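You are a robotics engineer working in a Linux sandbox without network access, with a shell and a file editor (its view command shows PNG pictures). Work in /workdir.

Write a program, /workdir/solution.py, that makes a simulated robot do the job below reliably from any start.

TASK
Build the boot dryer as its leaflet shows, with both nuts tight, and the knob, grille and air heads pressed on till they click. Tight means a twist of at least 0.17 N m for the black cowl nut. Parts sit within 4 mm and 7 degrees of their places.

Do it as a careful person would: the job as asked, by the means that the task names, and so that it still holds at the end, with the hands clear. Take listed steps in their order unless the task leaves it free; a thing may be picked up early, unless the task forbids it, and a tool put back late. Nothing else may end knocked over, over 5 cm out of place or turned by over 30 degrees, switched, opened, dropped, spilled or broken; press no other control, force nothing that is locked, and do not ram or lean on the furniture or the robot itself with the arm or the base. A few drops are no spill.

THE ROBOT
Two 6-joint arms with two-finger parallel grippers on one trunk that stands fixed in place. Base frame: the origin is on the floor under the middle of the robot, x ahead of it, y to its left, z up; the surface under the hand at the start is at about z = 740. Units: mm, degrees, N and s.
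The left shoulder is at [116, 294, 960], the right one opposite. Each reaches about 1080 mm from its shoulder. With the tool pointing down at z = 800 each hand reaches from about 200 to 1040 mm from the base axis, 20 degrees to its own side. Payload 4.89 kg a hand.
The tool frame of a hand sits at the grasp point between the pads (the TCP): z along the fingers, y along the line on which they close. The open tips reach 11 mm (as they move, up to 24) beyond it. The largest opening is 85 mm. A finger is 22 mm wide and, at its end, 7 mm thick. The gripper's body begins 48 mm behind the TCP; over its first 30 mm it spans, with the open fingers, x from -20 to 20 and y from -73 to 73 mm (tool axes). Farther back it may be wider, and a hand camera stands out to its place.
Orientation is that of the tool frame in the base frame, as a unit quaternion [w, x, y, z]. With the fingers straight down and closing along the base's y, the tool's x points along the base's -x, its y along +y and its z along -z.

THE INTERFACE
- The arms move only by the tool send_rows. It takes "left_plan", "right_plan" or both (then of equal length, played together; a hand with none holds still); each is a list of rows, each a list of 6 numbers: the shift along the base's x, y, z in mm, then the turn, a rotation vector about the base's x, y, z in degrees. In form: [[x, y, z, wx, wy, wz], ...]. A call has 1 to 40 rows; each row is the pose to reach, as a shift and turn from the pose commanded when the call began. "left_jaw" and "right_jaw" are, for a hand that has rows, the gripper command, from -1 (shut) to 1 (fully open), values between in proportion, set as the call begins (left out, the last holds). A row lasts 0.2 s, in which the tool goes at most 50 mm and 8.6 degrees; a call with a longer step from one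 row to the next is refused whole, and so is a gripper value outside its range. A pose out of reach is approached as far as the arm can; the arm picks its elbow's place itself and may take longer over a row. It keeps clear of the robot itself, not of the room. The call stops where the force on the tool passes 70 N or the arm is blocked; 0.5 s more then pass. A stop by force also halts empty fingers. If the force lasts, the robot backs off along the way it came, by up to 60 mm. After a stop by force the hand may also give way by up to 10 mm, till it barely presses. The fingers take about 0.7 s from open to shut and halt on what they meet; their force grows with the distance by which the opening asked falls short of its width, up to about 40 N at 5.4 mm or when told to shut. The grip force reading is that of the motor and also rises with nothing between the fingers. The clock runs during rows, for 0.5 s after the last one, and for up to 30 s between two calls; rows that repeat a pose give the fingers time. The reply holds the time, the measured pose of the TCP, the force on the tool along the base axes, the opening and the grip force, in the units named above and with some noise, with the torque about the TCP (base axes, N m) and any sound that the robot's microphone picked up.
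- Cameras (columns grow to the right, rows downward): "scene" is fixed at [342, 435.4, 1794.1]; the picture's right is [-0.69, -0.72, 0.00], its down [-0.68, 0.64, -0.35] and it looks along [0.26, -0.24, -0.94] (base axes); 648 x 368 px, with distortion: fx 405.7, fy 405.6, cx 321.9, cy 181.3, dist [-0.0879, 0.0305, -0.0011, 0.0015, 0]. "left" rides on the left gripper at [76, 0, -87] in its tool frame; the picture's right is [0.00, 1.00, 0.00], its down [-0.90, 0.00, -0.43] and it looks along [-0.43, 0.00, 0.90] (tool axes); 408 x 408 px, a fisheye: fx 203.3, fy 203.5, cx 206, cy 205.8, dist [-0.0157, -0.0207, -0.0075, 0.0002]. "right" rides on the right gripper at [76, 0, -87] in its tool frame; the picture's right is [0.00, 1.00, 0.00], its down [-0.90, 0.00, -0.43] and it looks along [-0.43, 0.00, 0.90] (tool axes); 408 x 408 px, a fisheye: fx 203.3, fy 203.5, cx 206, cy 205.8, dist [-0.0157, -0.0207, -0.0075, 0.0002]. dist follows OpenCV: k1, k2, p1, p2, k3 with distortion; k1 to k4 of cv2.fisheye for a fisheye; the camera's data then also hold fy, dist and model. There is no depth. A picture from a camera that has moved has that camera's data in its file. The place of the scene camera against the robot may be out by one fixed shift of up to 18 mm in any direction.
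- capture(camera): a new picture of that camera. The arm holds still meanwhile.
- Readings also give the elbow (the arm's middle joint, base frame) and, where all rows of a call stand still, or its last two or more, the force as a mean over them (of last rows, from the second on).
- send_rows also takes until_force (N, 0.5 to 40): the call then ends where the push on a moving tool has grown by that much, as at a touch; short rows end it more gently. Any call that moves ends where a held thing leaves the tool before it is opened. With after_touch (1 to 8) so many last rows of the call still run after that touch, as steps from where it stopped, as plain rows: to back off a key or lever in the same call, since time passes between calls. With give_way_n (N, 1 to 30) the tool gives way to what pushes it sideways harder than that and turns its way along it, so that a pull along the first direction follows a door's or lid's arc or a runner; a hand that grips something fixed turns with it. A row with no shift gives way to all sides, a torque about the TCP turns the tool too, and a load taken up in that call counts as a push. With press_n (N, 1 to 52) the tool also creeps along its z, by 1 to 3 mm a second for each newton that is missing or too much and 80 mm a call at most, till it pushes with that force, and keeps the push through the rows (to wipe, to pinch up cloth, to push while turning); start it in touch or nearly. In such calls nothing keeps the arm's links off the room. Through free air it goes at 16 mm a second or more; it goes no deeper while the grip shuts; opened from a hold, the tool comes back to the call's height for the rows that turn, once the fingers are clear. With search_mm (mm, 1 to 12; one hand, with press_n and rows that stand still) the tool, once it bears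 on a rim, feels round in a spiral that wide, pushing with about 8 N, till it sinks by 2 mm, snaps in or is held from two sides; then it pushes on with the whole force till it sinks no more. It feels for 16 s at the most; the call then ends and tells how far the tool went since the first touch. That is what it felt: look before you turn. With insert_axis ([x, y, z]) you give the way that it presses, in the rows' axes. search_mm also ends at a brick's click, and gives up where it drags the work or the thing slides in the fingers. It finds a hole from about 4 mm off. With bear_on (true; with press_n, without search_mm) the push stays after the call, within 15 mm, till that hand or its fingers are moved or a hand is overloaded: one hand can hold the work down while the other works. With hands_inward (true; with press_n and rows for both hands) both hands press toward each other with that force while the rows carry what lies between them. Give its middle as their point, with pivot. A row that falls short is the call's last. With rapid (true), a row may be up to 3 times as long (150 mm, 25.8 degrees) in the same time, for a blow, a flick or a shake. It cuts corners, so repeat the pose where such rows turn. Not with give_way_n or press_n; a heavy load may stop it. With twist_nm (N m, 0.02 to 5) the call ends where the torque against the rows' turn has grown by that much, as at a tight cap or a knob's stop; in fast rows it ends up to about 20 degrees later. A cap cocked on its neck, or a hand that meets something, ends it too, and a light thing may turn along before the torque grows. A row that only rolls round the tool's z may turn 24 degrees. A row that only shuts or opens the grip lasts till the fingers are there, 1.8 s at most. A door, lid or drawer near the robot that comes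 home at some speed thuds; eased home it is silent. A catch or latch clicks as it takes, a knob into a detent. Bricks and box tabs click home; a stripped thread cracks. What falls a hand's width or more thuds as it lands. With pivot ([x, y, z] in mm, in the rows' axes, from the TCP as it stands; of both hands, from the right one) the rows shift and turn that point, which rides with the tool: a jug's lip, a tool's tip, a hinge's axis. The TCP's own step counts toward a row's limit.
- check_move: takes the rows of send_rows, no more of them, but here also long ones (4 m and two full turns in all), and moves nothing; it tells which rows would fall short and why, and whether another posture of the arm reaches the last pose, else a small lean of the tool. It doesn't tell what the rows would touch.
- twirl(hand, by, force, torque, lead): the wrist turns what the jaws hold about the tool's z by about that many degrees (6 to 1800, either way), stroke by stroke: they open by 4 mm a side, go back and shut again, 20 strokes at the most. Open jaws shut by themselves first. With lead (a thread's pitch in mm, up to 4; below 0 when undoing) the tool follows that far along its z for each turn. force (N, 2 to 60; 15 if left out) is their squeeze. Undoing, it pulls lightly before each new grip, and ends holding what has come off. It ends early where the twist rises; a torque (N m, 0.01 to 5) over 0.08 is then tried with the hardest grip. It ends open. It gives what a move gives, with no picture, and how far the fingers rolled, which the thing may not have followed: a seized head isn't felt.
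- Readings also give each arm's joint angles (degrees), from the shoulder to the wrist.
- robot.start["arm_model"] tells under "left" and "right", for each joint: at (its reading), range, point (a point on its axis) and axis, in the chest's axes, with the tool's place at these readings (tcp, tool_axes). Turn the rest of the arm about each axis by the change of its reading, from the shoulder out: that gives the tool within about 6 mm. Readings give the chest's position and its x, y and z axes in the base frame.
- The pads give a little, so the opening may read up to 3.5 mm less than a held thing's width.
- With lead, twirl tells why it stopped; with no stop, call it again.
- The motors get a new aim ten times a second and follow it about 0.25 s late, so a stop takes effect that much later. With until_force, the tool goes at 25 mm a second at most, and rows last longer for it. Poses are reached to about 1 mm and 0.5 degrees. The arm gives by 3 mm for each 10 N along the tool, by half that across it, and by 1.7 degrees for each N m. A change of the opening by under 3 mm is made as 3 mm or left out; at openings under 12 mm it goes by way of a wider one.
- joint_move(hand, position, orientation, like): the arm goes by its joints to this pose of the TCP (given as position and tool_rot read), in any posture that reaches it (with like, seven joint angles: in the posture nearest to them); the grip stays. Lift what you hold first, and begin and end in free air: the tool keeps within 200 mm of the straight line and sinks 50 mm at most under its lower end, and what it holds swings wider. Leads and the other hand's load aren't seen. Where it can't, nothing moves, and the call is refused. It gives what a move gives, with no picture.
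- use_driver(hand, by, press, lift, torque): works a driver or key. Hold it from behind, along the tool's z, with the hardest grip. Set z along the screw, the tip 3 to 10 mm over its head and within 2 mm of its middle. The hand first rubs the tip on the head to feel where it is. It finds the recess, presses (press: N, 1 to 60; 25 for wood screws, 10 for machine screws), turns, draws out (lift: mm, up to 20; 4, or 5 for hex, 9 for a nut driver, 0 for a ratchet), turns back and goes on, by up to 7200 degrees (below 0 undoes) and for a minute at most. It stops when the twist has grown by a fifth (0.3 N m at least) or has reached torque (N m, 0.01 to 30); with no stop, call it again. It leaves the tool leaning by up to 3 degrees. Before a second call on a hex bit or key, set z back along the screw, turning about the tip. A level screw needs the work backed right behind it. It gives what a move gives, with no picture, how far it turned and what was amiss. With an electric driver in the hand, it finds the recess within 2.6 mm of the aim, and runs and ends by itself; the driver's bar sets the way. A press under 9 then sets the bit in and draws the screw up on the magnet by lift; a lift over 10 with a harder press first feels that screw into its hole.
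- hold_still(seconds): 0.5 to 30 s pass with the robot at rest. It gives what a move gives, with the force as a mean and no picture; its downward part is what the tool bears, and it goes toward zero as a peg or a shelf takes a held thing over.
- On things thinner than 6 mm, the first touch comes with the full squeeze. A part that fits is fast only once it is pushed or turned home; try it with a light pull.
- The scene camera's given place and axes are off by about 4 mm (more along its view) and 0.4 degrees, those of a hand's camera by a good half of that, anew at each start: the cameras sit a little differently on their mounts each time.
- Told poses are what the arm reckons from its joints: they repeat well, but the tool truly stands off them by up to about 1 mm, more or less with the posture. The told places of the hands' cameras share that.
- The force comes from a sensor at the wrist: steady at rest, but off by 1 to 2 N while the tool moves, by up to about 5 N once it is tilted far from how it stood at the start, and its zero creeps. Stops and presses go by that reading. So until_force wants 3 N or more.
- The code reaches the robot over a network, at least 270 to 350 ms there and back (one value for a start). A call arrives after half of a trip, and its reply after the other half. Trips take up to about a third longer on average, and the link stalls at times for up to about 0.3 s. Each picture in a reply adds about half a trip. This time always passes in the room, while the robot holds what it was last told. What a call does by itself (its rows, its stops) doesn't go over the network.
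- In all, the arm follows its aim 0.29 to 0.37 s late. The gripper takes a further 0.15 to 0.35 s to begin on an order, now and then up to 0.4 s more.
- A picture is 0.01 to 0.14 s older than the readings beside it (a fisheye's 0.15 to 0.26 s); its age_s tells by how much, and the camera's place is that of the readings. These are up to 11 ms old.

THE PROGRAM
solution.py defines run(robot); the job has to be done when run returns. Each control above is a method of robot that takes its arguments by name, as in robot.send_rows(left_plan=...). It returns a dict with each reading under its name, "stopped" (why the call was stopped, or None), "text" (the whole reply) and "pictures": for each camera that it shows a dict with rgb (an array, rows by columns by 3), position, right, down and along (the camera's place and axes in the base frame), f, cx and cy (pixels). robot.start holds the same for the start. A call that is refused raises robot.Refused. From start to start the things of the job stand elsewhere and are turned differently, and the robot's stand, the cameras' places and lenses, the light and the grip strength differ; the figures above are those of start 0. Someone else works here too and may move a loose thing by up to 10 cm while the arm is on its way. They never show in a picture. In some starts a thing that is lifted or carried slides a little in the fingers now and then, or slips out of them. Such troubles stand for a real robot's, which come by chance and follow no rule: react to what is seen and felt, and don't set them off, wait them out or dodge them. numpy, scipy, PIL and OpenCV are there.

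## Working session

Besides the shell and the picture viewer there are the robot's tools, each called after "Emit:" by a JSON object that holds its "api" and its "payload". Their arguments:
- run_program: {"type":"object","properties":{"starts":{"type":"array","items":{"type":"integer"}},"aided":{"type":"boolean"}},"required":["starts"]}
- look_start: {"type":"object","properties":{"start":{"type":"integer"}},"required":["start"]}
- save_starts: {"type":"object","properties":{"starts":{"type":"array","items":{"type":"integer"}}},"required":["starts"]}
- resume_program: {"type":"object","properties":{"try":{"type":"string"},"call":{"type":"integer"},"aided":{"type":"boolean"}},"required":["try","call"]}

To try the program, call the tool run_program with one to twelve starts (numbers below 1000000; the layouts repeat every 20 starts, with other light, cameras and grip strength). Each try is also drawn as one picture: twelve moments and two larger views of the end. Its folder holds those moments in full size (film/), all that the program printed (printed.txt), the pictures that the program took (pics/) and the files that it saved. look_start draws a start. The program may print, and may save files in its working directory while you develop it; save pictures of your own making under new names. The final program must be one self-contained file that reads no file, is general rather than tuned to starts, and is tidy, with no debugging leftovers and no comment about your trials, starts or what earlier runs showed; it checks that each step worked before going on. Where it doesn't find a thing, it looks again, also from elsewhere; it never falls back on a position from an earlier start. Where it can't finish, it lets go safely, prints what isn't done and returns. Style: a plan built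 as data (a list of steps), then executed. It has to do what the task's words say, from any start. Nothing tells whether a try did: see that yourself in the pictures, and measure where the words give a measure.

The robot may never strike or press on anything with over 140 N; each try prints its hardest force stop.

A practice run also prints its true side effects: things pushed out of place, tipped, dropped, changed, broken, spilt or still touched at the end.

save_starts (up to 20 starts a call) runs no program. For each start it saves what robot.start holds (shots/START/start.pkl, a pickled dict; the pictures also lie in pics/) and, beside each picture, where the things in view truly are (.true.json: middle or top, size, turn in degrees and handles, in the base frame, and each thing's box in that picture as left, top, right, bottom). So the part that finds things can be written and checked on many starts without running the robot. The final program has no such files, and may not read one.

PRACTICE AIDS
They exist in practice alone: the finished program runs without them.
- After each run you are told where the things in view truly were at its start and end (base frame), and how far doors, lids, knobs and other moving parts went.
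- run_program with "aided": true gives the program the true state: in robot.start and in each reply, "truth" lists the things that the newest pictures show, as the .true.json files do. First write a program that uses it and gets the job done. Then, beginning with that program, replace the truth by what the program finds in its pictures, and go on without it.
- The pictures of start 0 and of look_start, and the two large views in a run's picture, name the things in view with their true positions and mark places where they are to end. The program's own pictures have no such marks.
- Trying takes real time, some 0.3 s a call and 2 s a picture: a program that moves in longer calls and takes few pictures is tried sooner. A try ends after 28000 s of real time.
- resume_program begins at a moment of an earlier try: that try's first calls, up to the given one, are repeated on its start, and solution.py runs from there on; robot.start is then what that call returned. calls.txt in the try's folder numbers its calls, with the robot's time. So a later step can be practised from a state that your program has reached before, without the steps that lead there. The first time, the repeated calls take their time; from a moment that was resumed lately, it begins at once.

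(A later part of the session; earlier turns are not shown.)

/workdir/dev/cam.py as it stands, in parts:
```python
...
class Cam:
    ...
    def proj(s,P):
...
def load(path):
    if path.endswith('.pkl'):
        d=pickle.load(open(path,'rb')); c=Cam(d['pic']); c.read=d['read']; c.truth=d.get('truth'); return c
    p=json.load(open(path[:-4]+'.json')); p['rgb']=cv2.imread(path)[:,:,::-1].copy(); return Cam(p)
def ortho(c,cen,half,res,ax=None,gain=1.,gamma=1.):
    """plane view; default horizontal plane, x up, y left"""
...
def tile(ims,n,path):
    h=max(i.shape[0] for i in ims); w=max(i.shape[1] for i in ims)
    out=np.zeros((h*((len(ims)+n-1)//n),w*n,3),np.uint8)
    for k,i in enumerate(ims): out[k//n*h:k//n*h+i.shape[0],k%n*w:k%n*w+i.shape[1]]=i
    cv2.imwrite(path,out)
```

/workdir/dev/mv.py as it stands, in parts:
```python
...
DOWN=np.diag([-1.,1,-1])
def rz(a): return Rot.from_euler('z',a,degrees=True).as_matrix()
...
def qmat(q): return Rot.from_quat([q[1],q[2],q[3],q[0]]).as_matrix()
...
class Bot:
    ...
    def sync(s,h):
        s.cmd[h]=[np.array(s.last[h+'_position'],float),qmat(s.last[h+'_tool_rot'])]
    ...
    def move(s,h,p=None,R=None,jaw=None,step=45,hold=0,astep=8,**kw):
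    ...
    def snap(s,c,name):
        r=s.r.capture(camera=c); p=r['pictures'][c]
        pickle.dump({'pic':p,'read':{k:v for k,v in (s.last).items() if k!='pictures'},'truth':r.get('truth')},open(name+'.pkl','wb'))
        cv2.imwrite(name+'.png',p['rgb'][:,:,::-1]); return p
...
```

View /tmp/a.png

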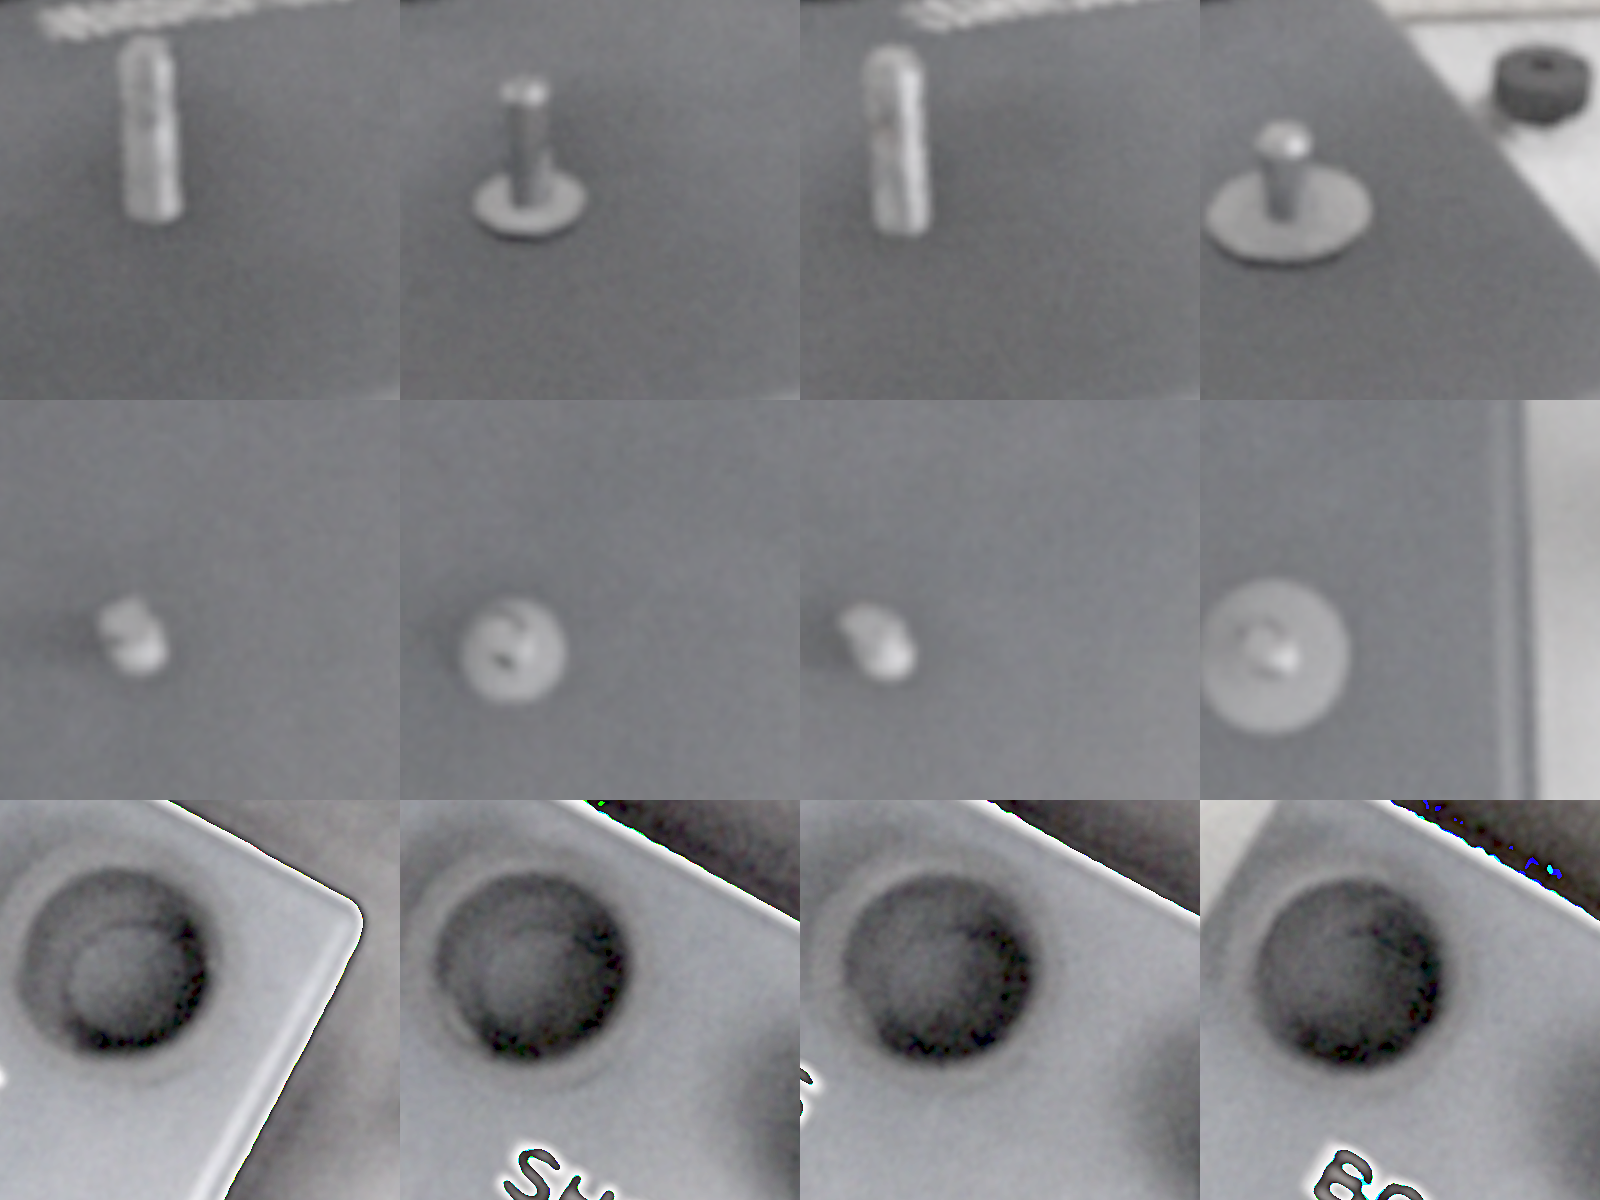

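View /tmp/b.png

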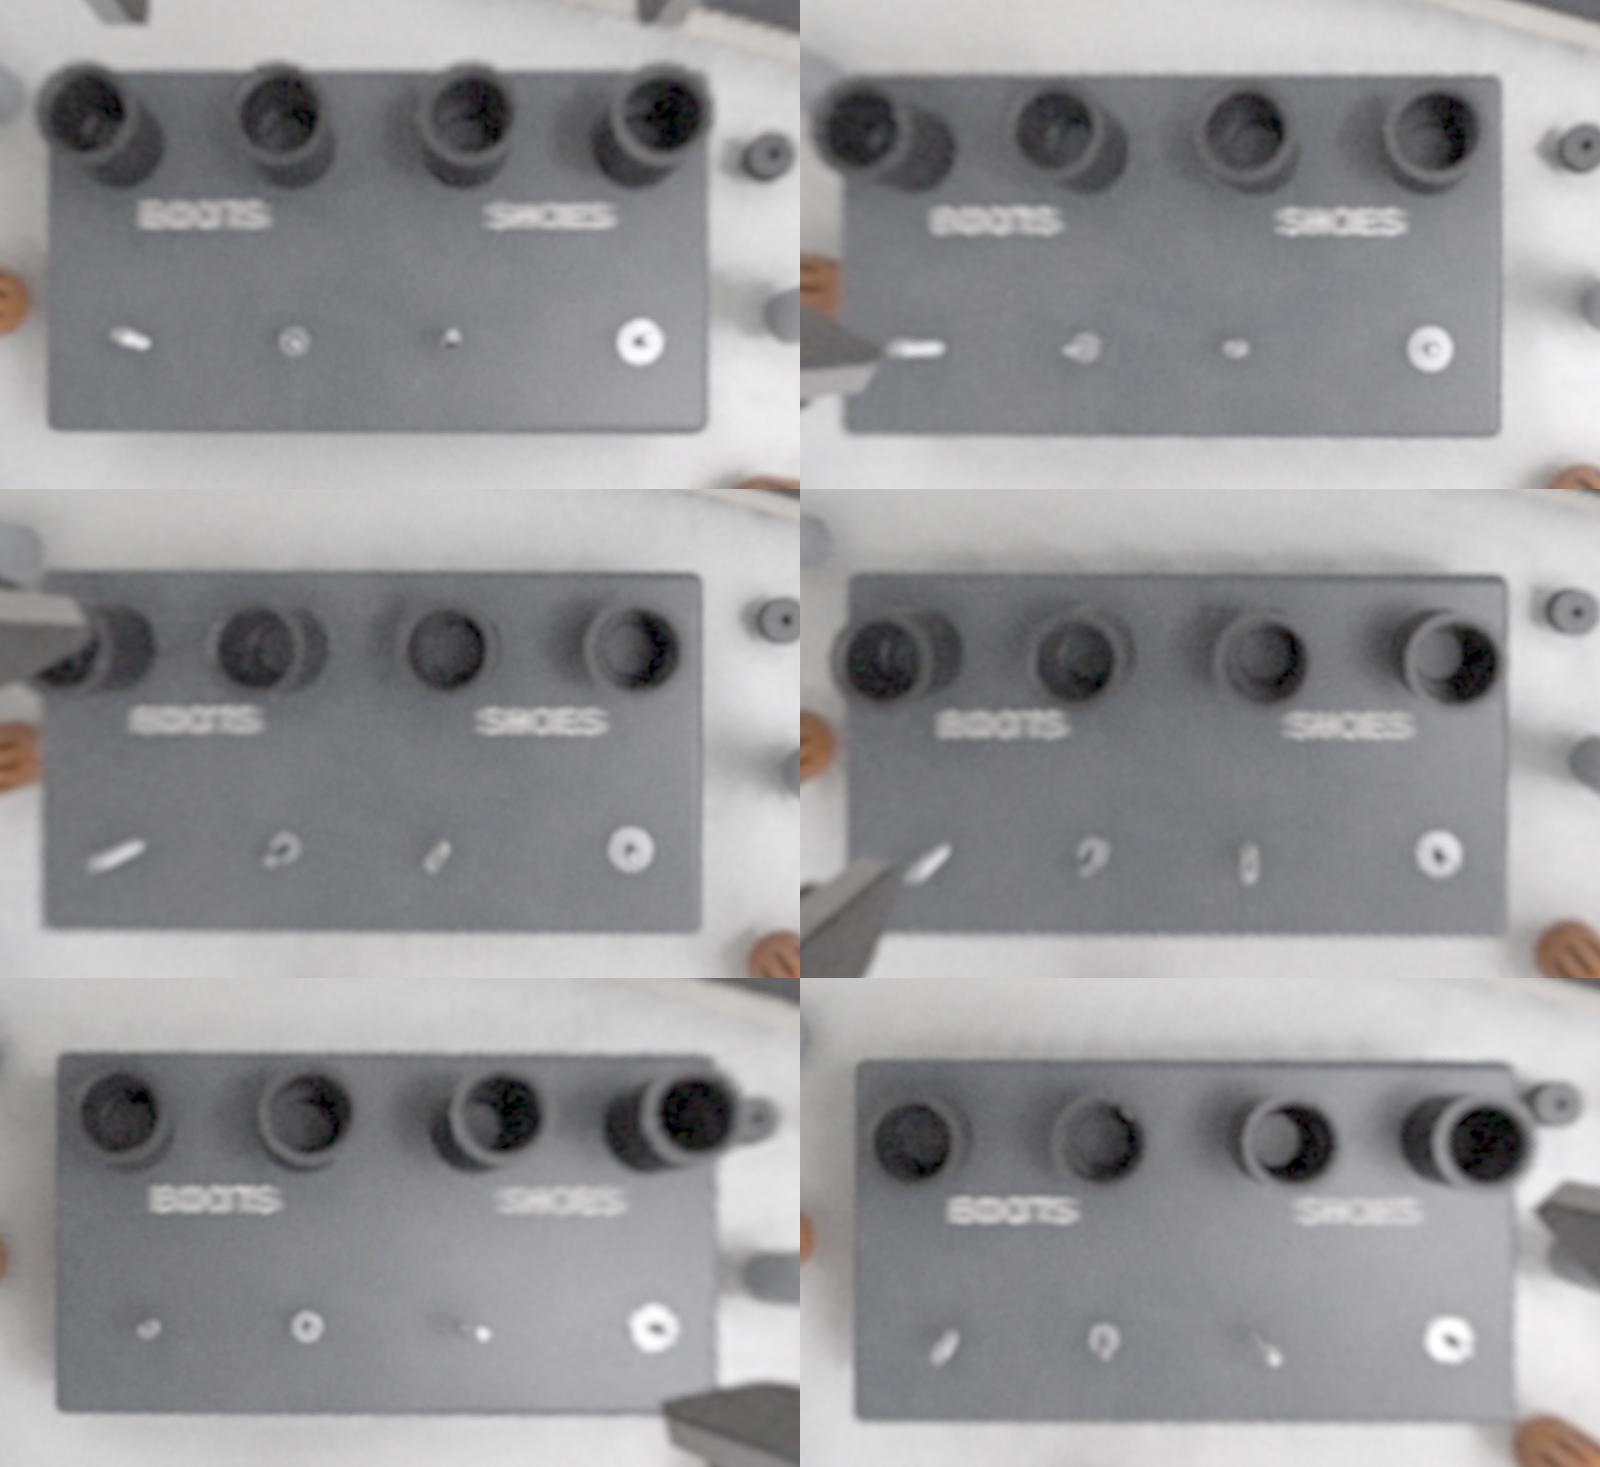

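```bash
cd /workdir/dev; cat > ba.py <<'EOF'
"""development bundle adjustment of named dimensions against picture edges"""
from cam import *
from mv import *
import copy
from scipy.ndimage import map_coordinates
def circle(c,r,n=40):
    a=np.linspace(0,2*np.pi,n,endpoint=False); u=np.stack([np.cos(a),np.sin(a),0*a],1)
    return np.array(c)+r*u, u
def line(p,q,nrm,n=30):
    t=np.linspace(0,1,n)[:,None]; return np.array(p)*(1-t)+np.array(q)*t, np.tile(np.array(nrm,float),(n,1))
def corrected(c,v,h):
    d=copy.copy(c); g=lambda k:v.get(h+k,0.)
    d.pos=c.pos+np.array([g('x'),g('y'),g('z')])@c.R
    d.R=Rot.from_rotvec([g('a'),g('b'),g('c')],degrees=True).as_matrix()@c.R
    d.fx=c.fx*(1+g('f')/100); d.fy=c.fy*(1+g('f')/100); d.cx=c.cx+g('u'); d.cy=c.cy+g('v')
    if hasattr(c,'id'): d.pos=d.pos+[v.get(f'{c.id}{k}',0.) for k in 'XYZ']
    return d
def hidden(c,P,h):
    R=qmat(c.read[h+'_tool_rot']); t=np.array(c.read[h+'_position']); g=c.read[h+'_finger_gap']/2
    tip=11+np.sqrt(57.15**2-(g-4.9)**2)-43
    o=(c.pos-t)@R; d=(P-c.pos)@R; out=np.zeros(len(P),bool)
    for lo,hi in (([-14,g-3,-30],[14,g+12,tip+3]),([-14,-g-12,-30],[14,-g+3,tip+3]),([-22,-80,-200],[22,80,tip-34])):
        a=(np.array(lo)-o)/d; b=(np.array(hi)-o)/d
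        n=np.minimum(a,b).max(1); f=np.maximum(a,b).min(1); out|=(n<f)&(n<1)&(f>0)
    return out
def search(img,uv,nv,pol,reach):
    s=np.arange(-reach-1,reach+1.01,.25); q=uv[:,None]+s[None,:,None]*nv[:,None]
    pr=map_coordinates(img,[q[...,1],q[...,0]],order=3,prefilter=False,mode='nearest')
    g=(pr[:,4:]-pr[:,:-4])*pol[:,None]; s=s[2:-2]
    k=np.clip(g[:,1:-1].argmax(1)+1,1,len(s)-2); i=np.arange(len(k)); a,b,c=g[i,k-1],g[i,k],g[i,k+1]
    ok=(b>=a)&(b>=c); off=.25*.5*(a-c)/np.minimum(a-2*b+c,-1e-9)
    return s[k]+np.clip(off,-.25,.25),np.where(ok,b,0)
def adjust(views,model,v,free,prior={},reaches=(5,4,3,2,1.5,1.5),minG=2.,show=True):
    for reach in reaches:
        obs=[]
        for c,h in views:
            d=corrected(c,v,h); curves=model(v,d); P=np.concatenate([x[1] for x in curves]); T=np.concatenate([x[2] for x in curves])
            pol=np.concatenate([np.full(len(x[1]),x[3]) for x in curves]); vis=np.concatenate([x[4] for x in curves]); nm=np.concatenate([[x[0]]*len(x[1]) for x in curves])
            ch=np.concatenate([[x[5] if len(x)>5 else 'gray']*len(x[1]) for x in curves])
            uv=d.proj(P); tv=d.proj(P+T*.1)-uv; nv=np.stack([tv[:,1],-tv[:,0]],1); nv/=np.linalg.norm(nv,axis=1,keepdims=True)+1e-12
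            N=np.cross(T,[0,0,1.]); vert=np.linalg.norm(N,axis=1)<.1
            N[vert]=np.cross(P-d.pos,T)[vert]/100
            nv*=np.sign(((d.proj(P+N*.1)-uv)*nv).sum(1))[:,None]
            f=c.rgb.astype(float); ims={'gray':f.mean(2),'red':f[...,0]-f[...,2],'blue':f[...,2]-f[...,0],'R':f[...,0],'B':f[...,2]}
            s=np.zeros(len(P)); g=s.copy()
            for k in set(ch): m=ch==k; s[m],g[m]=search(ims[k],uv[m],nv[m],pol[m],reach)
            ok=vis&(g>minG)&~hidden(c,P,h)&(np.hypot(uv[:,0]-206,uv[:,1]-206)<195)&(uv.min(1)>6)&(uv.max(1)<401)
            obs.append((uv+s[:,None]*nv,nv,ok,nm))
        def res(v):
            out=[]
            for (c,h),(e,nv,ok,nm) in zip(views,obs):
                d=corrected(c,v,h); P=np.concatenate([x[1] for x in model(v,d)])
                out.append(((d.proj(P)-e)*nv).sum(1)[ok])
            return np.concatenate(out)
        r=res(v); J=np.stack([(res({**v,k:v.get(k,0.)+.01})-r)/.01 for k in free],1)
        pw=np.array([.3/prior.get(k,1e3) for k in free])**2; x0=np.array([v.get(k,0.) if k in prior else 0 for k in free]); x=np.zeros(len(free))
        for _ in range(8):
            w=1/(1+((r+J@x)/(.2*reach))**2); H=J.T@(J*w[:,None])+np.diag(pw); x=-np.linalg.solve(H,J.T@(w*r)+pw*x0)
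        v={**v,**{k:v.get(k,0.)+x[i] for i,k in enumerate(free)}}
    r=r+J@x; sd=np.sqrt(np.diag(np.linalg.inv(H)))*.3; nm=np.concatenate([o[3][o[2]] for o in obs])
    if show:
        print('n',len(r),'mad',np.median(abs(r)).round(3),{str(k):(int((nm==k).sum()),float(np.median(abs(r[nm==k])).round(2))) for k in sorted(set(nm))})
        print(', '.join(f'{k}={v[k]:.2f}({s:.2f})' for k,s in zip(free,sd)))
    return v
def ring(name,c,r,pol,vis=None,n=40,ch='gray'):
    P,u=circle(c,r,n); T=np.cross([0,0,1.],u)
    return (name,P,T,pol,np.ones(n,bool) if vis is None else vis(P,u),ch)
def sides(name,cam,c,r,z0,z1,pol,n=8,ch='gray'):
    d=cam.pos[:2]-np.array(c[:2]); L=np.linalg.norm(d); a=np.arctan2(d[1],d[0]); b=np.arccos(min(r/L,.999)); out=[]
    for s in (1,-1):
        p=np.array(c[:2])+r*np.array([np.cos(a+s*b),np.sin(a+s*b)]); P,T=line([*p,z0],[*p,z1],[0,0,s],n)
        N=np.cross(P-cam.pos,T); T=T*np.sign((N[:,:2]@(p-c[:2])))[:,None]
        out.append((name,P,T,pol,np.full(n,L>.35*(cam.pos[2]-z1)),ch))
    return out
EOF
cat > t1.py <<'EOF'
from ba import *
D='../runs/004_start0/'
views=[(load(D+f'a{k}.pkl'),'left') for k in range(22)]
def model(v,cam):
    M=rz(v['yaw']); o=np.array([v['X'],v['Y'],0]); W=lambda x,y,z:o+M@[x,y,z]; out=[]
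    a,b,z=v['hx'],v['hy'],v['top']
    for nm,p,q in (('back',(a,-b+8),(a,b-8)),('left',(a-8,b),(-a+8,b)),('front',(-a,b-8),(-a,-b+8)),('right',(-a+8,-b),(a-8,-b))):
        P,T=line(W(*p,z-1),W(*q,z-1),(W(*q,z)-W(*p,z))/200); N=np.cross(T,[0,0,1])
        vis=((cam.pos-P)*N).sum(1)<0
        if nm=='back': vis&=cam.pos[0]>690
        out.append((nm,P,T,1,vis))
    for i in range(4):
        c=W(v['sx'],v['sy']+(i-1.5)*v['sp'],v['sz']); out.append(ring('sock',c,v['sr'],1))
    away=lambda P,u:(((cam.pos-P)*u).sum(1)>-10)
    out.append(ring('kw',W(v['kx'],v['ky'],v['kz']),v['kr'],-1,away))
    out.append(ring('fw',W(v['fx'],v['fy'],v['fz']),v['fr'],-1,away))
    for k in 'ab': out+=sides('stud',cam,W(v[k+'x'],v[k+'y'],0),v['str'],z+3,z+18,-1)
    return out
v=dict(X=677.,Y=149.,yaw=0.,hx=79.,hy=145.,top=786.,sx=45.,sy=0.,sp=75.,sz=812.,sr=16.,kx=-40,ky=-114,kz=787,kr=10,fx=-40,fy=37,fz=787,fr=6.5,ax=-40,ay=107,bx=-40,by=-33,str=3.2)
cal=['left'+k for k in 'xyzabc']
pr={k:(3 if k[-1] in 'xyz' else .3) for k in cal}
v=adjust(views[8:18],model,v,list(v)+cal,pr)
v=adjust(views,model,v,list(v),pr,reaches=(3,2,1.5,1.5))
ex=['leftf','leftu','leftv']; pr.update(leftf=1,leftu=2,leftv=2)
v2=adjust(views,model,v,list(v)+ex,pr,reaches=(1.5,1.5,1.5))
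for i,(c,h) in enumerate(views): c.id=f'v{i}'
pv=[f'v{i}{k}' for i in range(22) for k in 'XYZ']; pr.update({k:.1 for k in pv})
v3=adjust(views,model,v,list(v)+pv,pr,reaches=(1.5,1.5))
pickle.dump(v,open('v0.pkl','wb'))
EOF
time python3 t1.py
```

```text
n 2660 mad 0.196 {'back': (84, 0.1), 'front': (278, 0.1), 'fw': (210, 0.12), 'kw': (203, 0.1), 'left': (195, 0.14), 'right': (228, 0.16), 'sock': (1270, 0.33), 'stud': (192, 0.21)}
X=674.25(0.08), Y=149.09(0.09), yaw=-0.28(0.26), hx=75.47(0.85), hy=137.49(1.54), top=799.19(4.12), sx=42.66(0.47), sy=-0.20(0.04), sp=70.50(0.78), sz=826.30(3.88), sr=14.72(0.17), kx=-37.98(0.43), ky=-106.51(1.19), kz=803.81(4.07), kr=8.74(0.12), fx=-37.91(0.43), fy=33.45(0.38), fz=803.91(4.07), fr=5.90(0.08), ax=-38.61(0.44), ay=95.29(1.07), bx=-38.63(0.44), by=-30.02(0.35), str=2.34(0.04), leftx=-1.35(0.35), lefty=2.44(1.49), leftz=2.82(2.53), lefta=-0.14(0.04), leftb=-0.19(0.11), leftc=-0.16(0.23)
n 4538 mad 0.234 {'back': (204, 0.1), 'front': (381, 0.15), 'fw': (344, 0.17), 'kw': (316, 0.15), 'left': (378, 0.2), 'right': (388, 0.18), 'sock': (2135, 0.34), 'stud': (392, 0.43)}
X=674.08(0.02), Y=149.46(0.02), yaw=-0.17(0.01), hx=78.67(0.02), hy=143.11(0.04), top=793.73(0.08), sx=44.37(0.02), sy=-0.29(0.03), sp=73.61(0.02), sz=821.49(0.06), sr=15.38(0.01), kx=-39.74(0.04), ky=-111.34(0.06), kz=797.36(0.08), kr=9.02(0.04), fx=-39.72(0.03), fy=34.99(0.04), fz=797.27(0.08), fr=6.03(0.03), ax=-40.59(0.05), ay=99.00(0.07), bx=-40.63(0.05), by=-31.11(0.06), str=2.13(0.03), leftx=-1.66(0.04), lefty=0.14(0.06), leftz=-2.55(0.07), lefta=0.12(0.01), leftb=-0.25(0.01), leftc=-0.10(0.01)
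n 4976 mad 0.234 {'back': (203, 0.14), 'front': (410, 0.13), 'fw': (432, 0.13), 'kw': (410, 0.14), 'left': (416, 0.21), 'right': (441, 0.21), 'sock': (2271, 0.35), 'stud': (393, 0.42)}
X=673.99(0.02), Y=149.42(0.02), yaw=-0.19(0.01), hx=78.97(0.02), hy=143.92(0.03), top=793.17(0.07), sx=44.61(0.02), sy=-0.25(0.02), sp=73.79(0.02), sz=821.67(0.05), sr=15.46(0.01), kx=-39.78(0.04), ky=-111.72(0.04), kz=797.33(0.07), kr=9.14(0.03), fx=-39.78(0.03), fy=35.21(0.03), fz=797.32(0.06), fr=6.09(0.02), ax=-40.68(0.05), ay=99.74(0.07), bx=-40.84(0.05), by=-31.34(0.06), str=2.09(0.03), leftx=-1.42(0.04), lefty=0.63(0.06), leftz=-3.42(0.09), lefta=0.33(0.03), leftb=-0.28(0.04), leftc=-0.09(0.01), leftf=0.06(0.03), leftu=0.27(0.13), leftv=1.06(0.09)
n 4986 mad 0.2 {'back': (203, 0.08), 'front': (410, 0.09), 'fw': (432, 0.1), 'kw': (410, 0.11), 'left': (413, 0.17), 'right': (440, 0.16), 'sock': (2283, 0.33), 'stud': (395, 0.38)}
X=674.03(0.03), Y=149.44(0.03), yaw=-0.16(0.02), hx=78.89(0.03), hy=143.79(0.05), top=793.32(0.12), sx=44.63(0.03), sy=-0.27(0.03), sp=73.78(0.03), sz=821.54(0.11), sr=15.46(0.01), kx=-39.75(0.04), ky=-111.65(0.05), kz=797.43(0.12), kr=9.12(0.03), fx=-39.75(0.03), fy=35.15(0.03), fz=797.31(0.11), fr=6.09(0.02), ax=-40.60(0.05), ay=98.86(0.06), bx=-40.76(0.05), by=-31.39(0.06), str=1.94(0.02), leftx=-1.36(0.06), lefty=0.82(0.09), leftz=-3.05(0.11), lefta=-0.04(0.02), leftb=-0.19(0.01), leftc=-0.05(0.01), v0X=-0.23(0.05), v0Y=-0.02(0.05), v0Z=-0.25(0.06), v1X=-0.05(0.04), v1Y=-0.04(0.05), v1Z=-0.09(0.06), v2X=-0.19(0.04), v2Y=-0.15(0.05), v2Z=-0.16(0.06), v3X=-0.08(0.05), v3Y=0.16(0.05), v3Z=-0.19(0.07), v4X=-0.04(0.06), v4Y=0.22(0.06), v4Z=0.17(0.07), v5X=-0.00(0.05), v5Y=-0.03(0.05), v5Z=0.19(0.06), v6X=-0.27(0.05), v6Y=0.03(0.05), v6Z=0.10(0.06), v7X=-0.14(0.05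), v7Y=0.02(0.05), v7Z=0.12(0.07), v8X=0.26(0.05), v8Y=-0.05(0.05), v8Z=0.01(0.07), v9X=0.10(0.05), v9Y=0.01(0.05), v9Z=0.14(0.08), v10X=-0.14(0.06), v10Y=-0.03(0.06), v10Z=0.10(0.08), v11X=-0.27(0.06), v11Y=0.18(0.06), v11Z=0.09(0.07), v12X=0.18(0.05), v12Y=-0.01(0.06), v12Z=0.10(0.08), v13X=0.18(0.05), v13Y=0.03(0.05), v13Z=0.03(0.07), v14X=-0.08(0.05), v14Y=-0.02(0.05), v14Z=0.09(0.07), v15X=-0.06(0.06), v15Y=-0.08(0.06), v15Z=0.13(0.07), v16X=0.31(0.05), v16Y=0.10(0.05), v16Z=0.09(0.07), v17X=0.29(0.05), v17Y=0.11(0.05), v17Z=-0.05(0.07), v18X=0.08(0.08), v18Y=-0.08(0.06), v18Z=-0.10(0.06), v19X=0.03(0.07), v19Y=-0.06(0.05), v19Z=-0.21(0.05), v20X=0.09(0.07), v20Y=-0.23(0.05), v20Z=-0.11(0.05), v21X=0.02(0.08), v21Y=-0.05(0.05), v21Z=-0.18(0.05)
real	0m8.058s
user	0m9.600s
sys	0m0.120s
```

```bash
cd /workdir/dev; cat >> mv.py <<'EOF'
def tipz(gap): return 11+math.sqrt(57.15**2-(gap/2-4.9)**2)-43
def jawof(g): return float(np.clip(g/42.5-1,-1,1))
SKIP=('joint angles','elbow','chest','allow a turn','tool_rot')
def tell(b,h,tag):
    o='right' if h=='left' else 'left'
    print(tag,'|',' | '.join(l.replace(h+'_','') for l in b.last['text'].split('\n') if not l.startswith(o) and not any(k in l for k in SKIP)),flush=True)
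def truth(b,name):
    print('   TRUTH',[(t['centre'],t['yaw'],t['tilt']) for t in b.last.get('truth',[]) if t['name']==name])
def go(b,h,p,R=None,**k):
    b.move(h,p,R,**k)
def exact(b,h,p,R):
    b.move(h,p,R,hold=1)
    for _ in range(1):
        b.sync(h); b.move(h,p,R,hold=1)
def pick(b,h,xy,dia,tip,yaw=0,name='x',safe=930,grip=-1):
    R=rz(yaw)@DOWN; z=tip+tipz(dia)
    b.move(h,[*b.cmd[h][0][:2],safe]); b.move(h,[*xy,safe],R,jaw=jawof(dia+16))
    b.move(h,[*xy,z+55],R,hold=1); b.snap(h,name+'_pre')
    b.sync(h); b.move(h,[*xy,z],R,step=20,hold=1); tell(b,h,name+' at')
    b.move(h,jaw=grip); tell(b,h,name+' grip')
    b.move(h,[*xy,z+40],step=20,hold=1); b.snap(h,name+'_held'); tell(b,h,name+' up')
    b.move(h,[*xy,safe])
    return z-740
def over(b,h,xy,z,yaw=0,name='x',safe=930):
    R=rz(yaw)@DOWN
    b.move(h,[*xy,safe],R); exact(b,h,[*xy,z],R); tell(b,h,name+' over'); b.snap(h,name+'_over')
def lower(b,h,dz,name,f=6):
    b.move(h,b.cmd[h][0]-[0,0,dz],step=2,until_force=f); tell(b,h,name+' lower')
def press(b,h,n,name,rows=10,**k):
    b.last=b.r.send_rows(**{h+'_plan':[[0]*6]*rows},press_n=n,**k); b.sync(h); tell(b,h,name+f' press {n} {k}')
def leave(b,h,dia,name,tn):
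    b.snap(h,name+'_in'); b.move(h,jaw=jawof(dia+12)); tell(b,h,name+' open')
    b.move(h,b.cmd[h][0]+[0,0,50],step=25,hold=1); b.snap(h,name+'_done'); b.last=b.r.capture(camera='scene') if 0 else b.last; 
    b.move(h,hold=0); truth(b,tn)
EOF
cat > e3.py <<'EOF'
def run(robot):
    b=Bot(robot); h='left'
    b.move('right',[450,-350,1100])
    b.move(h,[560,300,950],DOWN,jaw=-1)
    for xy,z in (((570,280),775),((670,150),828)):
        b.move(h,[*xy,900]); b.move(h,[*xy,z+10],hold=1); lower(b,h,30,'touch',f=3); press(b,h,3,'touch'); b.move(h,[*xy,900])
    off=pick(b,h,(504,249),28,744,90,'knob')
    over(b,h,(634.0,37.85),818+off,0,'knob'); lower(b,h,35,'knob'); press(b,h,15,'knob'); press(b,h,30,'knob'); leave(b,h,28,'knob','heat knob')
    off=pick(b,h,(469,29),38,742.5,0,'wheel')
    over(b,h,(634.4,184.7),820+off,0,'wheel'); lower(b,h,35,'wheel'); press(b,h,8,'wheel'); leave(b,h,38,'wheel','fan wheel')
    off=pick(b,h,(539,391),58,752,4,'cowl')
    over(b,h,(634.4,184.7),826+off,-90.16,'cowl'); lower(b,h,40,'cowl'); press(b,h,8,'cowl'); leave(b,h,58,'cowl','fan cowl')
    off=pick(b,h,(486,117),25,742.5,90,'nut')
    over(b,h,(634.6,249.7),826+off,-90,'nut'); lower(b,h,35,'nut'); press(b,h,6,'nut'); b.snap(h,'nut_in')
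    b.last=robot.twirl(hand=h,by=720,lead=1.0,torque=0.25); b.sync(h); tell(b,h,'twirl'); b.snap(h,'nut_tw'); b.move(h); truth(b,'black cowl nut')
EOF
cat mv.py e3.py > ../solution.py
```

```text
(no output)
```

Emit:
{"api": "run_program", "payload": {"starts": [0], "aided": true}}

```text
start 0: the program ran to its end; ended at 163 s after 92 calls; force stops 0; side effects: none; picture: runs/005_start0/film.png
truly, at the start (base frame, mm): fan wheel middle [469.0, 29.0, 747.0], turned -73.0 degrees; fan cowl middle [539.0, 391.0, 757.0], turned 4.0 degrees; dust filter middle [817.0, 467.0, 748.0], turned 79.0 degrees; cedar cartridge middle [499.0, 510.0, 761.0], turned 33.0 degrees; long air tube middle [746.0, 476.0, 810.0], turned -175.0 degrees; cedar cartridge middle [851.0, -211.0, 761.0], turned -33.0 degrees; long air tube middle [506.0, -123.0, 810.0], turned -129.0 degrees; cedar cartridge middle [912.0, 379.0, 761.0], turned 115.0 degrees; short air tube middle [769.0, 351.0, 785.0], turned 112.0 degrees; cedar cartridge middle [730.0, -111.0, 761.0], turned -101.0 degrees; short air tube middle [654.0, -64.0, 785.0], turned 167.0 degrees; fan grille middle [430.0, -93.0, 749.0], turned -112.0 degrees; heat knob middle [504.0, 249.0, 749.0], turned 53.0 degrees; black cowl nut middle [486.0, 117.0, 747.0], turned 89.0 degrees; black cowl nut middle [734.0, -46.0, 747.0], turned 54.0 degrees; air head middle [515.0, 182.0, 762.0], turned -162.0 degrees
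truly, at the end (base frame, mm): fan cowl middle [635.0, 186.0, 812.0], turned -90.0 degrees; dust filter middle [817.0, 467.0, 748.0], turned 79.0 degrees; cedar cartridge middle [499.0, 510.0, 761.0], turned 33.0 degrees; long air tube middle [746.0, 476.0, 810.0], turned -175.0 degrees; cedar cartridge middle [851.0, -211.0, 761.0], turned -33.0 degrees; long air tube middle [506.0, -123.0, 810.0], turned -129.0 degrees; cedar cartridge middle [912.0, 379.0, 761.0], turned 115.0 degrees; short air tube middle [769.0, 351.0, 785.0], turned 112.0 degrees; cedar cartridge middle [730.0, -111.0, 761.0], turned -101.0 degrees; short air tube middle [654.0, -64.0, 785.0], turned 167.0 degrees; fan grille middle [430.0, -93.0, 749.0], turned -112.0 degrees; heat knob middle [634.0, 38.0, 806.0], turned -40.0 degrees; black cowl nut middle [486.0, 117.0, 747.0], turned 89.0 degrees; black cowl nut middle [734.0, -46.0, 747.0], turned 54.0 degrees; air head middle [515.0, 182.0, 762.0], turned -162.0 degrees; air head middle [553.0, -51.0, 762.0], turned 149.0 degrees
rce: 39.3 | stopped in row 19 (left hand): the force on the tool changed by as much as was asked; the commanded pose now lies on the row's line, as far along as the tool got
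cowl press 8 {} | time: 124.2 | position: [634.6, 184.5, 827.2] | wrist_force: [-1.6, 0.3, 7.4] | mean force: [-1.56, 0.31, 6.99] | moment: [0.04, 0.06, 0.01] | finger_gap: 57.8 | gripper_force: 39.4
cowl open | time: 126.8 | position: [634.6, 184.5, 827.3] | wrist_force: [0.0, -0.2, 0.6] | mean force: [0.08, -0.23, 0.66] | moment: [0.04, 0.01, 0.01] | finger_gap: 70.3 | gripper_force: 0.1
   TRUTH [([635.0, 186.0, 812.0], -90.0, 0)]
SHORT left [486. 117. 930.] [549.8, 144.4, 926.4] None
SHORT left [486.         117.         822.14240902] [549.2, 143.7, 926.6] None
SHORT left [486.         117.         767.14240902] [548.4, 142.2, 925.0] None
nut at | time: 138.3 | position: [548.4, 142.2, 925.0] | wrist_force: [0.1, 0.3, 0.3] | moment: [-0.05, 0.05, -0.01] | finger_gap: 41.4 | gripper_force: 0.1 | left hand out of reach, approached as far as the arm can: row 1 (row 1: joint 6 at its end (1 is at the shoulder); short by 16.0 mm and 8.0 degrees)
nut grip | time: 140.2 | position: [548.3, 142.1, 924.9] | wrist_force: [0.1, 0.0, 0.1] | mean force: [0.18, 0.2, 0.24] | moment: [-0.01, 0.04, -0.01] | finger_gap: 0.0 | gripper_force: 30.7
nut up | time: 142.8 | position: [486.3, 117.3, 807.1] | wrist_force: [0.3, -0.3, 0.6] | moment: [0.06, 0.04, 0.02] | finger_gap: 0.0 | gripper_force: 30.7
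nut over | time: 151.6 | position: [635.0, 249.5, 853.2] | wrist_force: [-0.1, 0.0, 0.2] | moment: [0.01, -0.03, 0.01] | finger_gap: 0.0 | gripper_force: 31.1
nut lower | time: 155.1 | position: [635.4, 249.7, 839.4] | wrist_force: [0.0, 0.0, 1.1] | moment: [0.0, 0.02, 0.0] | finger_gap: 0.0 | gripper_force: 30.8 | stopped in row 11 (left hand): the force on the tool changed by as much as was asked; the commanded pose now lies on the row's line, as far along as the tool got
nut press 6 {} | time: 158.1 | position: [635.4, 249.7, 839.4] | wrist_force: [-1.5, 0.3, 7.4] | mean force: [-1.1, 0.28, 5.93] | moment: [0.02, 0.07, 0.0] | finger_gap: 0.0 | gripper_force: 30.9
twirl | time: 161.1 | position: [634.1, 249.5, 839.2] | wrist_force: [0.4, 0.0, 0.0] | mean force: [0.46, 0.11, 1.53] | moment: [0.0, 0.05, 0.0] | finger_gap: 0.0 | gripper_force: 30.6 | fingers rolled: 0.0 | strokes: 0 | stopped: the jaws are shut, and hold nothing
   TRUTH [([486.0, 117.0, 747.0], 89.0, 0), ([734.0, -46.0, 747.0], 54.0, 0)]
```

```bash
cd /workdir/runs/005_start0; grep -v " at |\| up |" printed.txt | head -36 | sed 's/stopped in row \([0-9]*\) (left hand): the force on the tool changed.*/TOUCH \1/' | cut -c1-330; grep -n "" calls.txt | sed -n 60,92p | tr '\n' ';'
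```

```text
touch lower | time: 11.1 | position: [570.0, 279.9, 763.3] | wrist_force: [0.2, 0.3, 0.8] | moment: [-0.03, 0.02, 0.0] | finger_gap: 0.0 | gripper_force: 32.0 | TOUCH 13
touch press 3 {} | time: 14.1 | position: [570.0, 279.9, 763.3] | wrist_force: [-0.6, 0.2, 3.0] | mean force: [-0.49, 0.17, 3.0] | moment: [-0.01, 0.05, -0.01] | finger_gap: 0.0 | gripper_force: 32.3
touch lower | time: 22.7 | position: [669.5, 150.2, 818.2] | wrist_force: [0.2, -0.2, 1.1] | moment: [0.01, 0.06, 0.0] | finger_gap: 0.0 | gripper_force: 30.0 | TOUCH 12
touch press 3 {} | time: 25.7 | position: [669.5, 150.2, 818.2] | wrist_force: [-0.1, 0.0, 3.3] | mean force: [-0.32, 0.0, 2.97] | moment: [-0.01, 0.09, 0.0] | finger_gap: 0.0 | gripper_force: 30.1
knob grip | time: 37.7 | position: [503.1, 248.8, 768.3] | wrist_force: [-0.2, 0.1, 0.2] | mean force: [-0.08, 0.01, 0.33] | moment: [0.0, -0.02, -0.01] | finger_gap: 27.7 | gripper_force: 39.7
knob over | time: 47.8 | position: [634.3, 37.9, 846.7] | wrist_force: [0.2, -0.2, 0.4] | moment: [0.01, 0.04, 0.01] | finger_gap: 27.7 | gripper_force: 39.8
knob lower | time: 51.1 | position: [634.0, 37.4, 832.6] | wrist_force: [0.1, -0.7, -0.3] | moment: [-0.06, 0.01, 0.01] | finger_gap: 27.7 | gripper_force: 39.6 | TOUCH 10
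knob press 15 {} | time: 54.2 | position: [634.3, 37.4, 826.0] | wrist_force: [-1.6, -0.5, 16.2] | mean force: [-1.19, -1.24, 12.31] | moment: [0.0, 0.09, 0.0] | finger_gap: 27.7 | gripper_force: 40.0
knob press 30 {} | time: 57.2 | position: [635.2, 37.0, 818.1] | wrist_force: [-3.3, -0.6, 29.2] | mean force: [-3.12, -0.43, 24.91] | moment: [0.12, 0.19, 0.05] | finger_gap: 27.7 | gripper_force: 39.2 | heard: snap
knob open | time: 60.1 | position: [635.2, 36.9, 818.1] | wrist_force: [0.4, 0.1, 0.3] | mean force: [0.3, 0.08, 0.31] | moment: [-0.02, 0.07, 0.02] | finger_gap: 40.3 | gripper_force: 0.1
SHORT left [635.2  37.  868.1] [633.6, 38.3, 853.9] None
   TRUTH [([634.0, 38.0, 806.0], -40.0, 0)]
wheel grip | time: 73.2 | position: [469.2, 29.1, 765.7] | wrist_force: [0.2, 0.0, 0.5] | mean force: [0.04, 0.14, 0.44] | moment: [-0.01, 0.02, 0.01] | finger_gap: 36.9 | gripper_force: 39.0
wheel over | time: 82.2 | position: [634.6, 184.5, 846.5] | wrist_force: [-0.2, -0.2, -0.1] | moment: [0.02, -0.01, -0.01] | finger_gap: 36.9 | gripper_force: 39.2
wheel lower | time: 86.6 | position: [634.5, 184.3, 822.5] | wrist_force: [0.5, -0.5, 1.4] | moment: [0.04, -0.02, 0.01] | finger_gap: 36.9 | gripper_force: 39.3 | TOUCH 15
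wheel press 8 {} | time: 89.6 | position: [634.5, 184.3, 822.5] | wrist_force: [0.3, -1.5, 6.8] | mean force: [-0.48, -0.67, 7.14] | moment: [0.03, -0.02, 0.01] | finger_gap: 36.9 | gripper_force: 39.3
wheel open | time: 92.1 | position: [634.5, 184.3, 822.5] | wrist_force: [0.0, -0.1, 0.4] | mean force: [0.06, -0.18, 0.42] | moment: [0.02, 0.0, 0.0] | finger_gap: 50.2 | gripper_force: 0.1
SHORT left [634.5 184.3 872.5] [633.8, 185.1, 868.6] None
   TRUTH [([634.0, 185.0, 804.0], -74.0, 0)]
cowl grip | time: 105.9 | position: [539.4, 391.2, 772.4] | wrist_force: [0.2, -0.4, 0.3] | mean force: [0.31, -0.2, 0.47] | moment: [0.07, 0.03, 0.01] | finger_gap: 57.8 | gripper_force: 39.6
cowl over | time: 116.1 | position: [634.3, 185.2, 857.8] | wrist_force: [0.2, -0.2, 0.1] | moment: [0.03, 0.04, 0.0] | finger_gap: 57.8 | gripper_force: 39.2
cowl lower | time: 121.2 | position: [634.5, 184.5, 827.3] | wrist_force: [0.0, -0.3, 1.0] | moment: [0.04, -0.02, 0.0] | finger_gap: 57.8 | gripper_force: 39.3 | TOUCH 19
cowl press 8 {} | time: 124.2 | position: [634.6, 184.5, 827.2] | wrist_force: [-1.6, 0.3, 7.4] | mean force: [-1.56, 0.31, 6.99] | moment: [0.04, 0.06, 0.01] | finger_gap: 57.8 | gripper_force: 39.4
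cowl open | time: 126.8 | position: [634.6, 184.5, 827.3] | wrist_force: [0.0, -0.2, 0.6] | mean force: [0.08, -0.23, 0.66] | moment: [0.04, 0.01, 0.01] | finger_gap: 70.3 | gripper_force: 0.1
   TRUTH [([635.0, 186.0, 812.0], -90.0, 0)]
SHORT left [486. 117. 930.] [549.8, 144.4, 926.4] None
SHORT left [486.         117.         822.14240902] [549.2, 143.7, 926.6] None
SHORT left [486.         117.         767.14240902] [548.4, 142.2, 925.0] None
nut grip | time: 140.2 | position: [548.3, 142.1, 924.9] | wrist_force: [0.1, 0.0, 0.1] | mean force: [0.18, 0.2, 0.24] | moment: [-0.01, 0.04, -0.01] | finger_gap: 0.0 | gripper_force: 30.7
nut over | time: 151.6 | position: [635.0, 249.5, 853.2] | wrist_force: [-0.1, 0.0, 0.2] | moment: [0.01, -0.03, 0.01] | finger_gap: 0.0 | gripper_force: 31.1
nut lower | time: 155.1 | position: [635.4, 249.7, 839.4] | wrist_force: [0.0, 0.0, 1.1] | moment: [0.0, 0.02, 0.0] | finger_gap: 0.0 | gripper_force: 30.8 | TOUCH 11
nut press 6 {} | time: 158.1 | position: [635.4, 249.7, 839.4] | wrist_force: [-1.5, 0.3, 7.4] | mean force: [-1.1, 0.28, 5.93] | moment: [0.02, 0.07, 0.0] | finger_gap: 0.0 | gripper_force: 30.9
twirl | time: 161.1 | position: [634.1, 249.5, 839.2] | wrist_force: [0.4, 0.0, 0.0] | mean force: [0.46, 0.11, 1.53] | moment: [0.0, 0.05, 0.0] | finger_gap: 0.0 | gripper_force: 30.6 | fingers rolled: 0.0 | strokes: 0 | stopped: the jaws are shut, and hold nothing
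   TRUTH [([486.0, 117.0, 747.0], 89.0, 0), ([734.0, -46.0, 747.0], 54.0, 0)]
60:60 107.5 s send_rows;61:61 107.8 s capture;62:62 109.6 s send_rows;63:63 113.0 s send_rows;64:64 114.6 s send_rows;65:65 116.1 s send_rows;66:66 116.4 s capture;67:67 121.2 s send_rows;68:68 124.2 s send_rows;69:69 124.5 s capture;70:70 126.8 s send_rows;71:71 128.4 s send_rows;72:72 128.8 s capture;73:73 130.2 s send_rows;74:74 131.6 s send_rows;75:75 135.4 s send_rows;76:76 136.6 s send_rows;77:77 137.0 s capture;78:78 138.3 s send_rows;79:79 140.2 s send_rows;80:80 142.8 s send_rows;81:81 143.1 s capture;82:82 144.9 s send_rows;83:83 148.5 s send_rows;84:84 150.2 s send_rows;85:85 151.6 s send_rows;86:86 151.9 s capture;87:87 155.1 s send_rows;88:88 158.1 s send_rows;89:89 158.4 s capture;90:90 161.1 s twirl;91:91 161.4 s capture;92:92 162.8 s send_rows;
```

```bash
cd /workdir/dev; cat > e4.py <<'EOF'
def tw(b,h,**k):
    b.last=b.r.twirl(hand=h,**k); b.sync(h); tell(b,h,f'twirl {k}')
def run(robot):
    b=Bot(robot); h='left'
    off=pick(b,h,(486,117),25,742.5,-70,'nut')
    over(b,h,(634.6,249.7),822+off,-90,'nut'); lower(b,h,35,'nut'); press(b,h,6,'nut'); b.snap(h,'nut_in')
    tw(b,h,by=720,lead=1.0,torque=0.25); b.snap(h,'nut_tw'); b.move(h); truth(b,'black cowl nut')
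    tw(b,h,by=1800,lead=1.0,torque=0.25); b.snap(h,'nut_tw2'); b.move(h); truth(b,'black cowl nut')
EOF
cat mv.py e4.py > ../solution.py
```

```text
(no output)
```

Emit:
{"api": "resume_program", "payload": {"try": "005_start0", "call": 73, "aided": true}}

```text
start 0: the program ran to its end; ended at 279 s after 22 calls; force stops 0; side effects: none; picture: runs/006_start0/film.png
truly, at the start (base frame, mm): fan wheel middle [469.0, 29.0, 747.0], turned -73.0 degrees; fan cowl middle [539.0, 391.0, 757.0], turned 4.0 degrees; dust filter middle [817.0, 467.0, 748.0], turned 79.0 degrees; cedar cartridge middle [499.0, 510.0, 761.0], turned 33.0 degrees; long air tube middle [746.0, 476.0, 810.0], turned -175.0 degrees; cedar cartridge middle [851.0, -211.0, 761.0], turned -33.0 degrees; long air tube middle [506.0, -123.0, 810.0], turned -129.0 degrees; cedar cartridge middle [912.0, 379.0, 761.0], turned 115.0 degrees; short air tube middle [769.0, 351.0, 785.0], turned 112.0 degrees; cedar cartridge middle [730.0, -111.0, 761.0], turned -101.0 degrees; short air tube middle [654.0, -64.0, 785.0], turned 167.0 degrees; fan grille middle [430.0, -93.0, 749.0], turned -112.0 degrees; heat knob middle [504.0, 249.0, 749.0], turned 53.0 degrees; black cowl nut middle [486.0, 117.0, 747.0], turned 89.0 degrees; black cowl nut middle [734.0, -46.0, 747.0], turned 54.0 degrees; air head middle [515.0, 182.0, 762.0], turned -162.0 degrees
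truly, at the end (base frame, mm): fan wheel middle [634.0, 185.0, 804.0], turned -74.0 degrees; fan cowl middle [635.0, 186.0, 812.0], turned -90.0 degrees; dust filter middle [817.0, 467.0, 748.0], turned 79.0 degrees; cedar cartridge middle [499.0, 510.0, 761.0], turned 33.0 degrees; long air tube middle [746.0, 476.0, 810.0], turned -175.0 degrees; cedar cartridge middle [851.0, -211.0, 761.0], turned -33.0 degrees; long air tube middle [506.0, -123.0, 810.0], turned -129.0 degrees; cedar cartridge middle [912.0, 379.0, 761.0], turned 115.0 degrees; short air tube middle [769.0, 351.0, 785.0], turned 112.0 degrees; cedar cartridge middle [730.0, -111.0, 761.0], turned -101.0 degrees; short air tube middle [654.0, -64.0, 785.0], turned 167.0 degrees; fan grille middle [430.0, -93.0, 749.0], turned -112.0 degrees; heat knob middle [634.0, 38.0, 806.0], turned -40.0 degrees; black cowl nut middle [634.0, 251.0, 809.0], turned -174.0 degrees; black cowl nut middle [734.0, -46.0, 747.0], turned 54.0 degrees; air head middle [515.0, 182.0, 762.0], turned -162.0 degrees
nut at | time: 137.6 | position: [486.1, 117.0, 767.3] | wrist_force: [0.4, 0.0, 0.4] | moment: [0.01, 0.05, 0.01] | finger_gap: 41.4 | gripper_force: 0.0
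nut grip | time: 140.0 | position: [486.1, 117.0, 767.4] | wrist_force: [0.2, 0.0, 0.4] | mean force: [0.22, -0.07, 0.42] | moment: [0.0, 0.04, 0.0] | finger_gap: 24.3 | gripper_force: 39.8
nut up | time: 141.6 | position: [486.2, 117.0, 807.5] | wrist_force: [0.4, 0.0, -0.5] | moment: [0.02, 0.05, -0.03] | finger_gap: 24.3 | gripper_force: 40.0
nut over | time: 148.8 | position: [635.0, 249.4, 849.1] | wrist_force: [0.4, 0.0, 0.0] | moment: [-0.01, 0.05, 0.0] | finger_gap: 24.3 | gripper_force: 40.3
nut lower | time: 151.6 | position: [634.6, 250.0, 841.7] | wrist_force: [-0.6, 0.9, 0.7] | moment: [-0.05, 0.01, 0.0] | finger_gap: 24.3 | gripper_force: 40.1 | stopped in row 7 (left hand): the force on the tool changed by as much as was asked; the commanded pose now lies on the row's line, as far along as the tool got
nut press 6 {} | time: 154.6 | position: [633.9, 250.1, 833.9] | wrist_force: [-4.4, 2.7, 4.0] | mean force: [-2.18, 1.42, 2.65] | moment: [0.11, 0.07, 0.0] | finger_gap: 24.3 | gripper_force: 40.0
twirl {'by': 720, 'lead': 1.0, 'torque': 0.25} | time: 208.2 | position: [633.6, 249.9, 831.8] | wrist_force: [0.3, 0.0, 0.3] | mean force: [0.78, 0.62, 0.04] | moment: [-0.01, 0.05, 0.0] | finger_gap: 37.2 | gripper_force: 0.1 | fingers rolled: 720.0 | strokes: 5
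   TRUTH [([634.0, 251.0, 812.0], 74.0, 0), ([734.0, -46.0, 747.0], 54.0, 0)]
twirl {'by': 1800, 'lead': 1.0, 'torque': 0.25} | time: 276.8 | position: [633.9, 250.0, 830.0] | wrist_force: [0.3, 0.2, 0.5] | mean force: [0.41, 0.15, 0.47] | moment: [-0.03, 0.03, -0.01] | finger_gap: 36.5 | gripper_force: 0.0 | fingers rolled: 970.0 | strokes: 6
   TRUTH [([634.0, 251.0, 809.0], -174.0, 0), ([734.0, -46.0, 747.0], 54.0, 0)]
```

```bash
cd /workdir/dev; cat > t2.py <<'EOF'
from cam import *
ims=[]
for s in (0,3,9,15,16,18):
    d=pickle.load(open(f'../shots/{s}/start.pkl','rb'))
    for c in ('left','scene'):
        im=ortho(Cam(d['pictures'][c]),[650,300,740],(550,450),2.6)
        for y in (500,600,700,800): u=int((850-y)/2.6); cv2.line(im,(u,0),(u,12),(0,0,255)); cv2.putText(im,str(y),(u-10,24),0,.35,(0,0,255))
        for x in range(300,1100,100): v=int((1100-x)/2.6); cv2.line(im,(0,v),(12,v),(0,0,255)); cv2.putText(im,str(x),(12,v+3),0,.35,(0,0,255))
        ims.append(im)
tile(ims,4,'/tmp/a.png')
EOF
python3 t2.py
```

```text
(no output)
```

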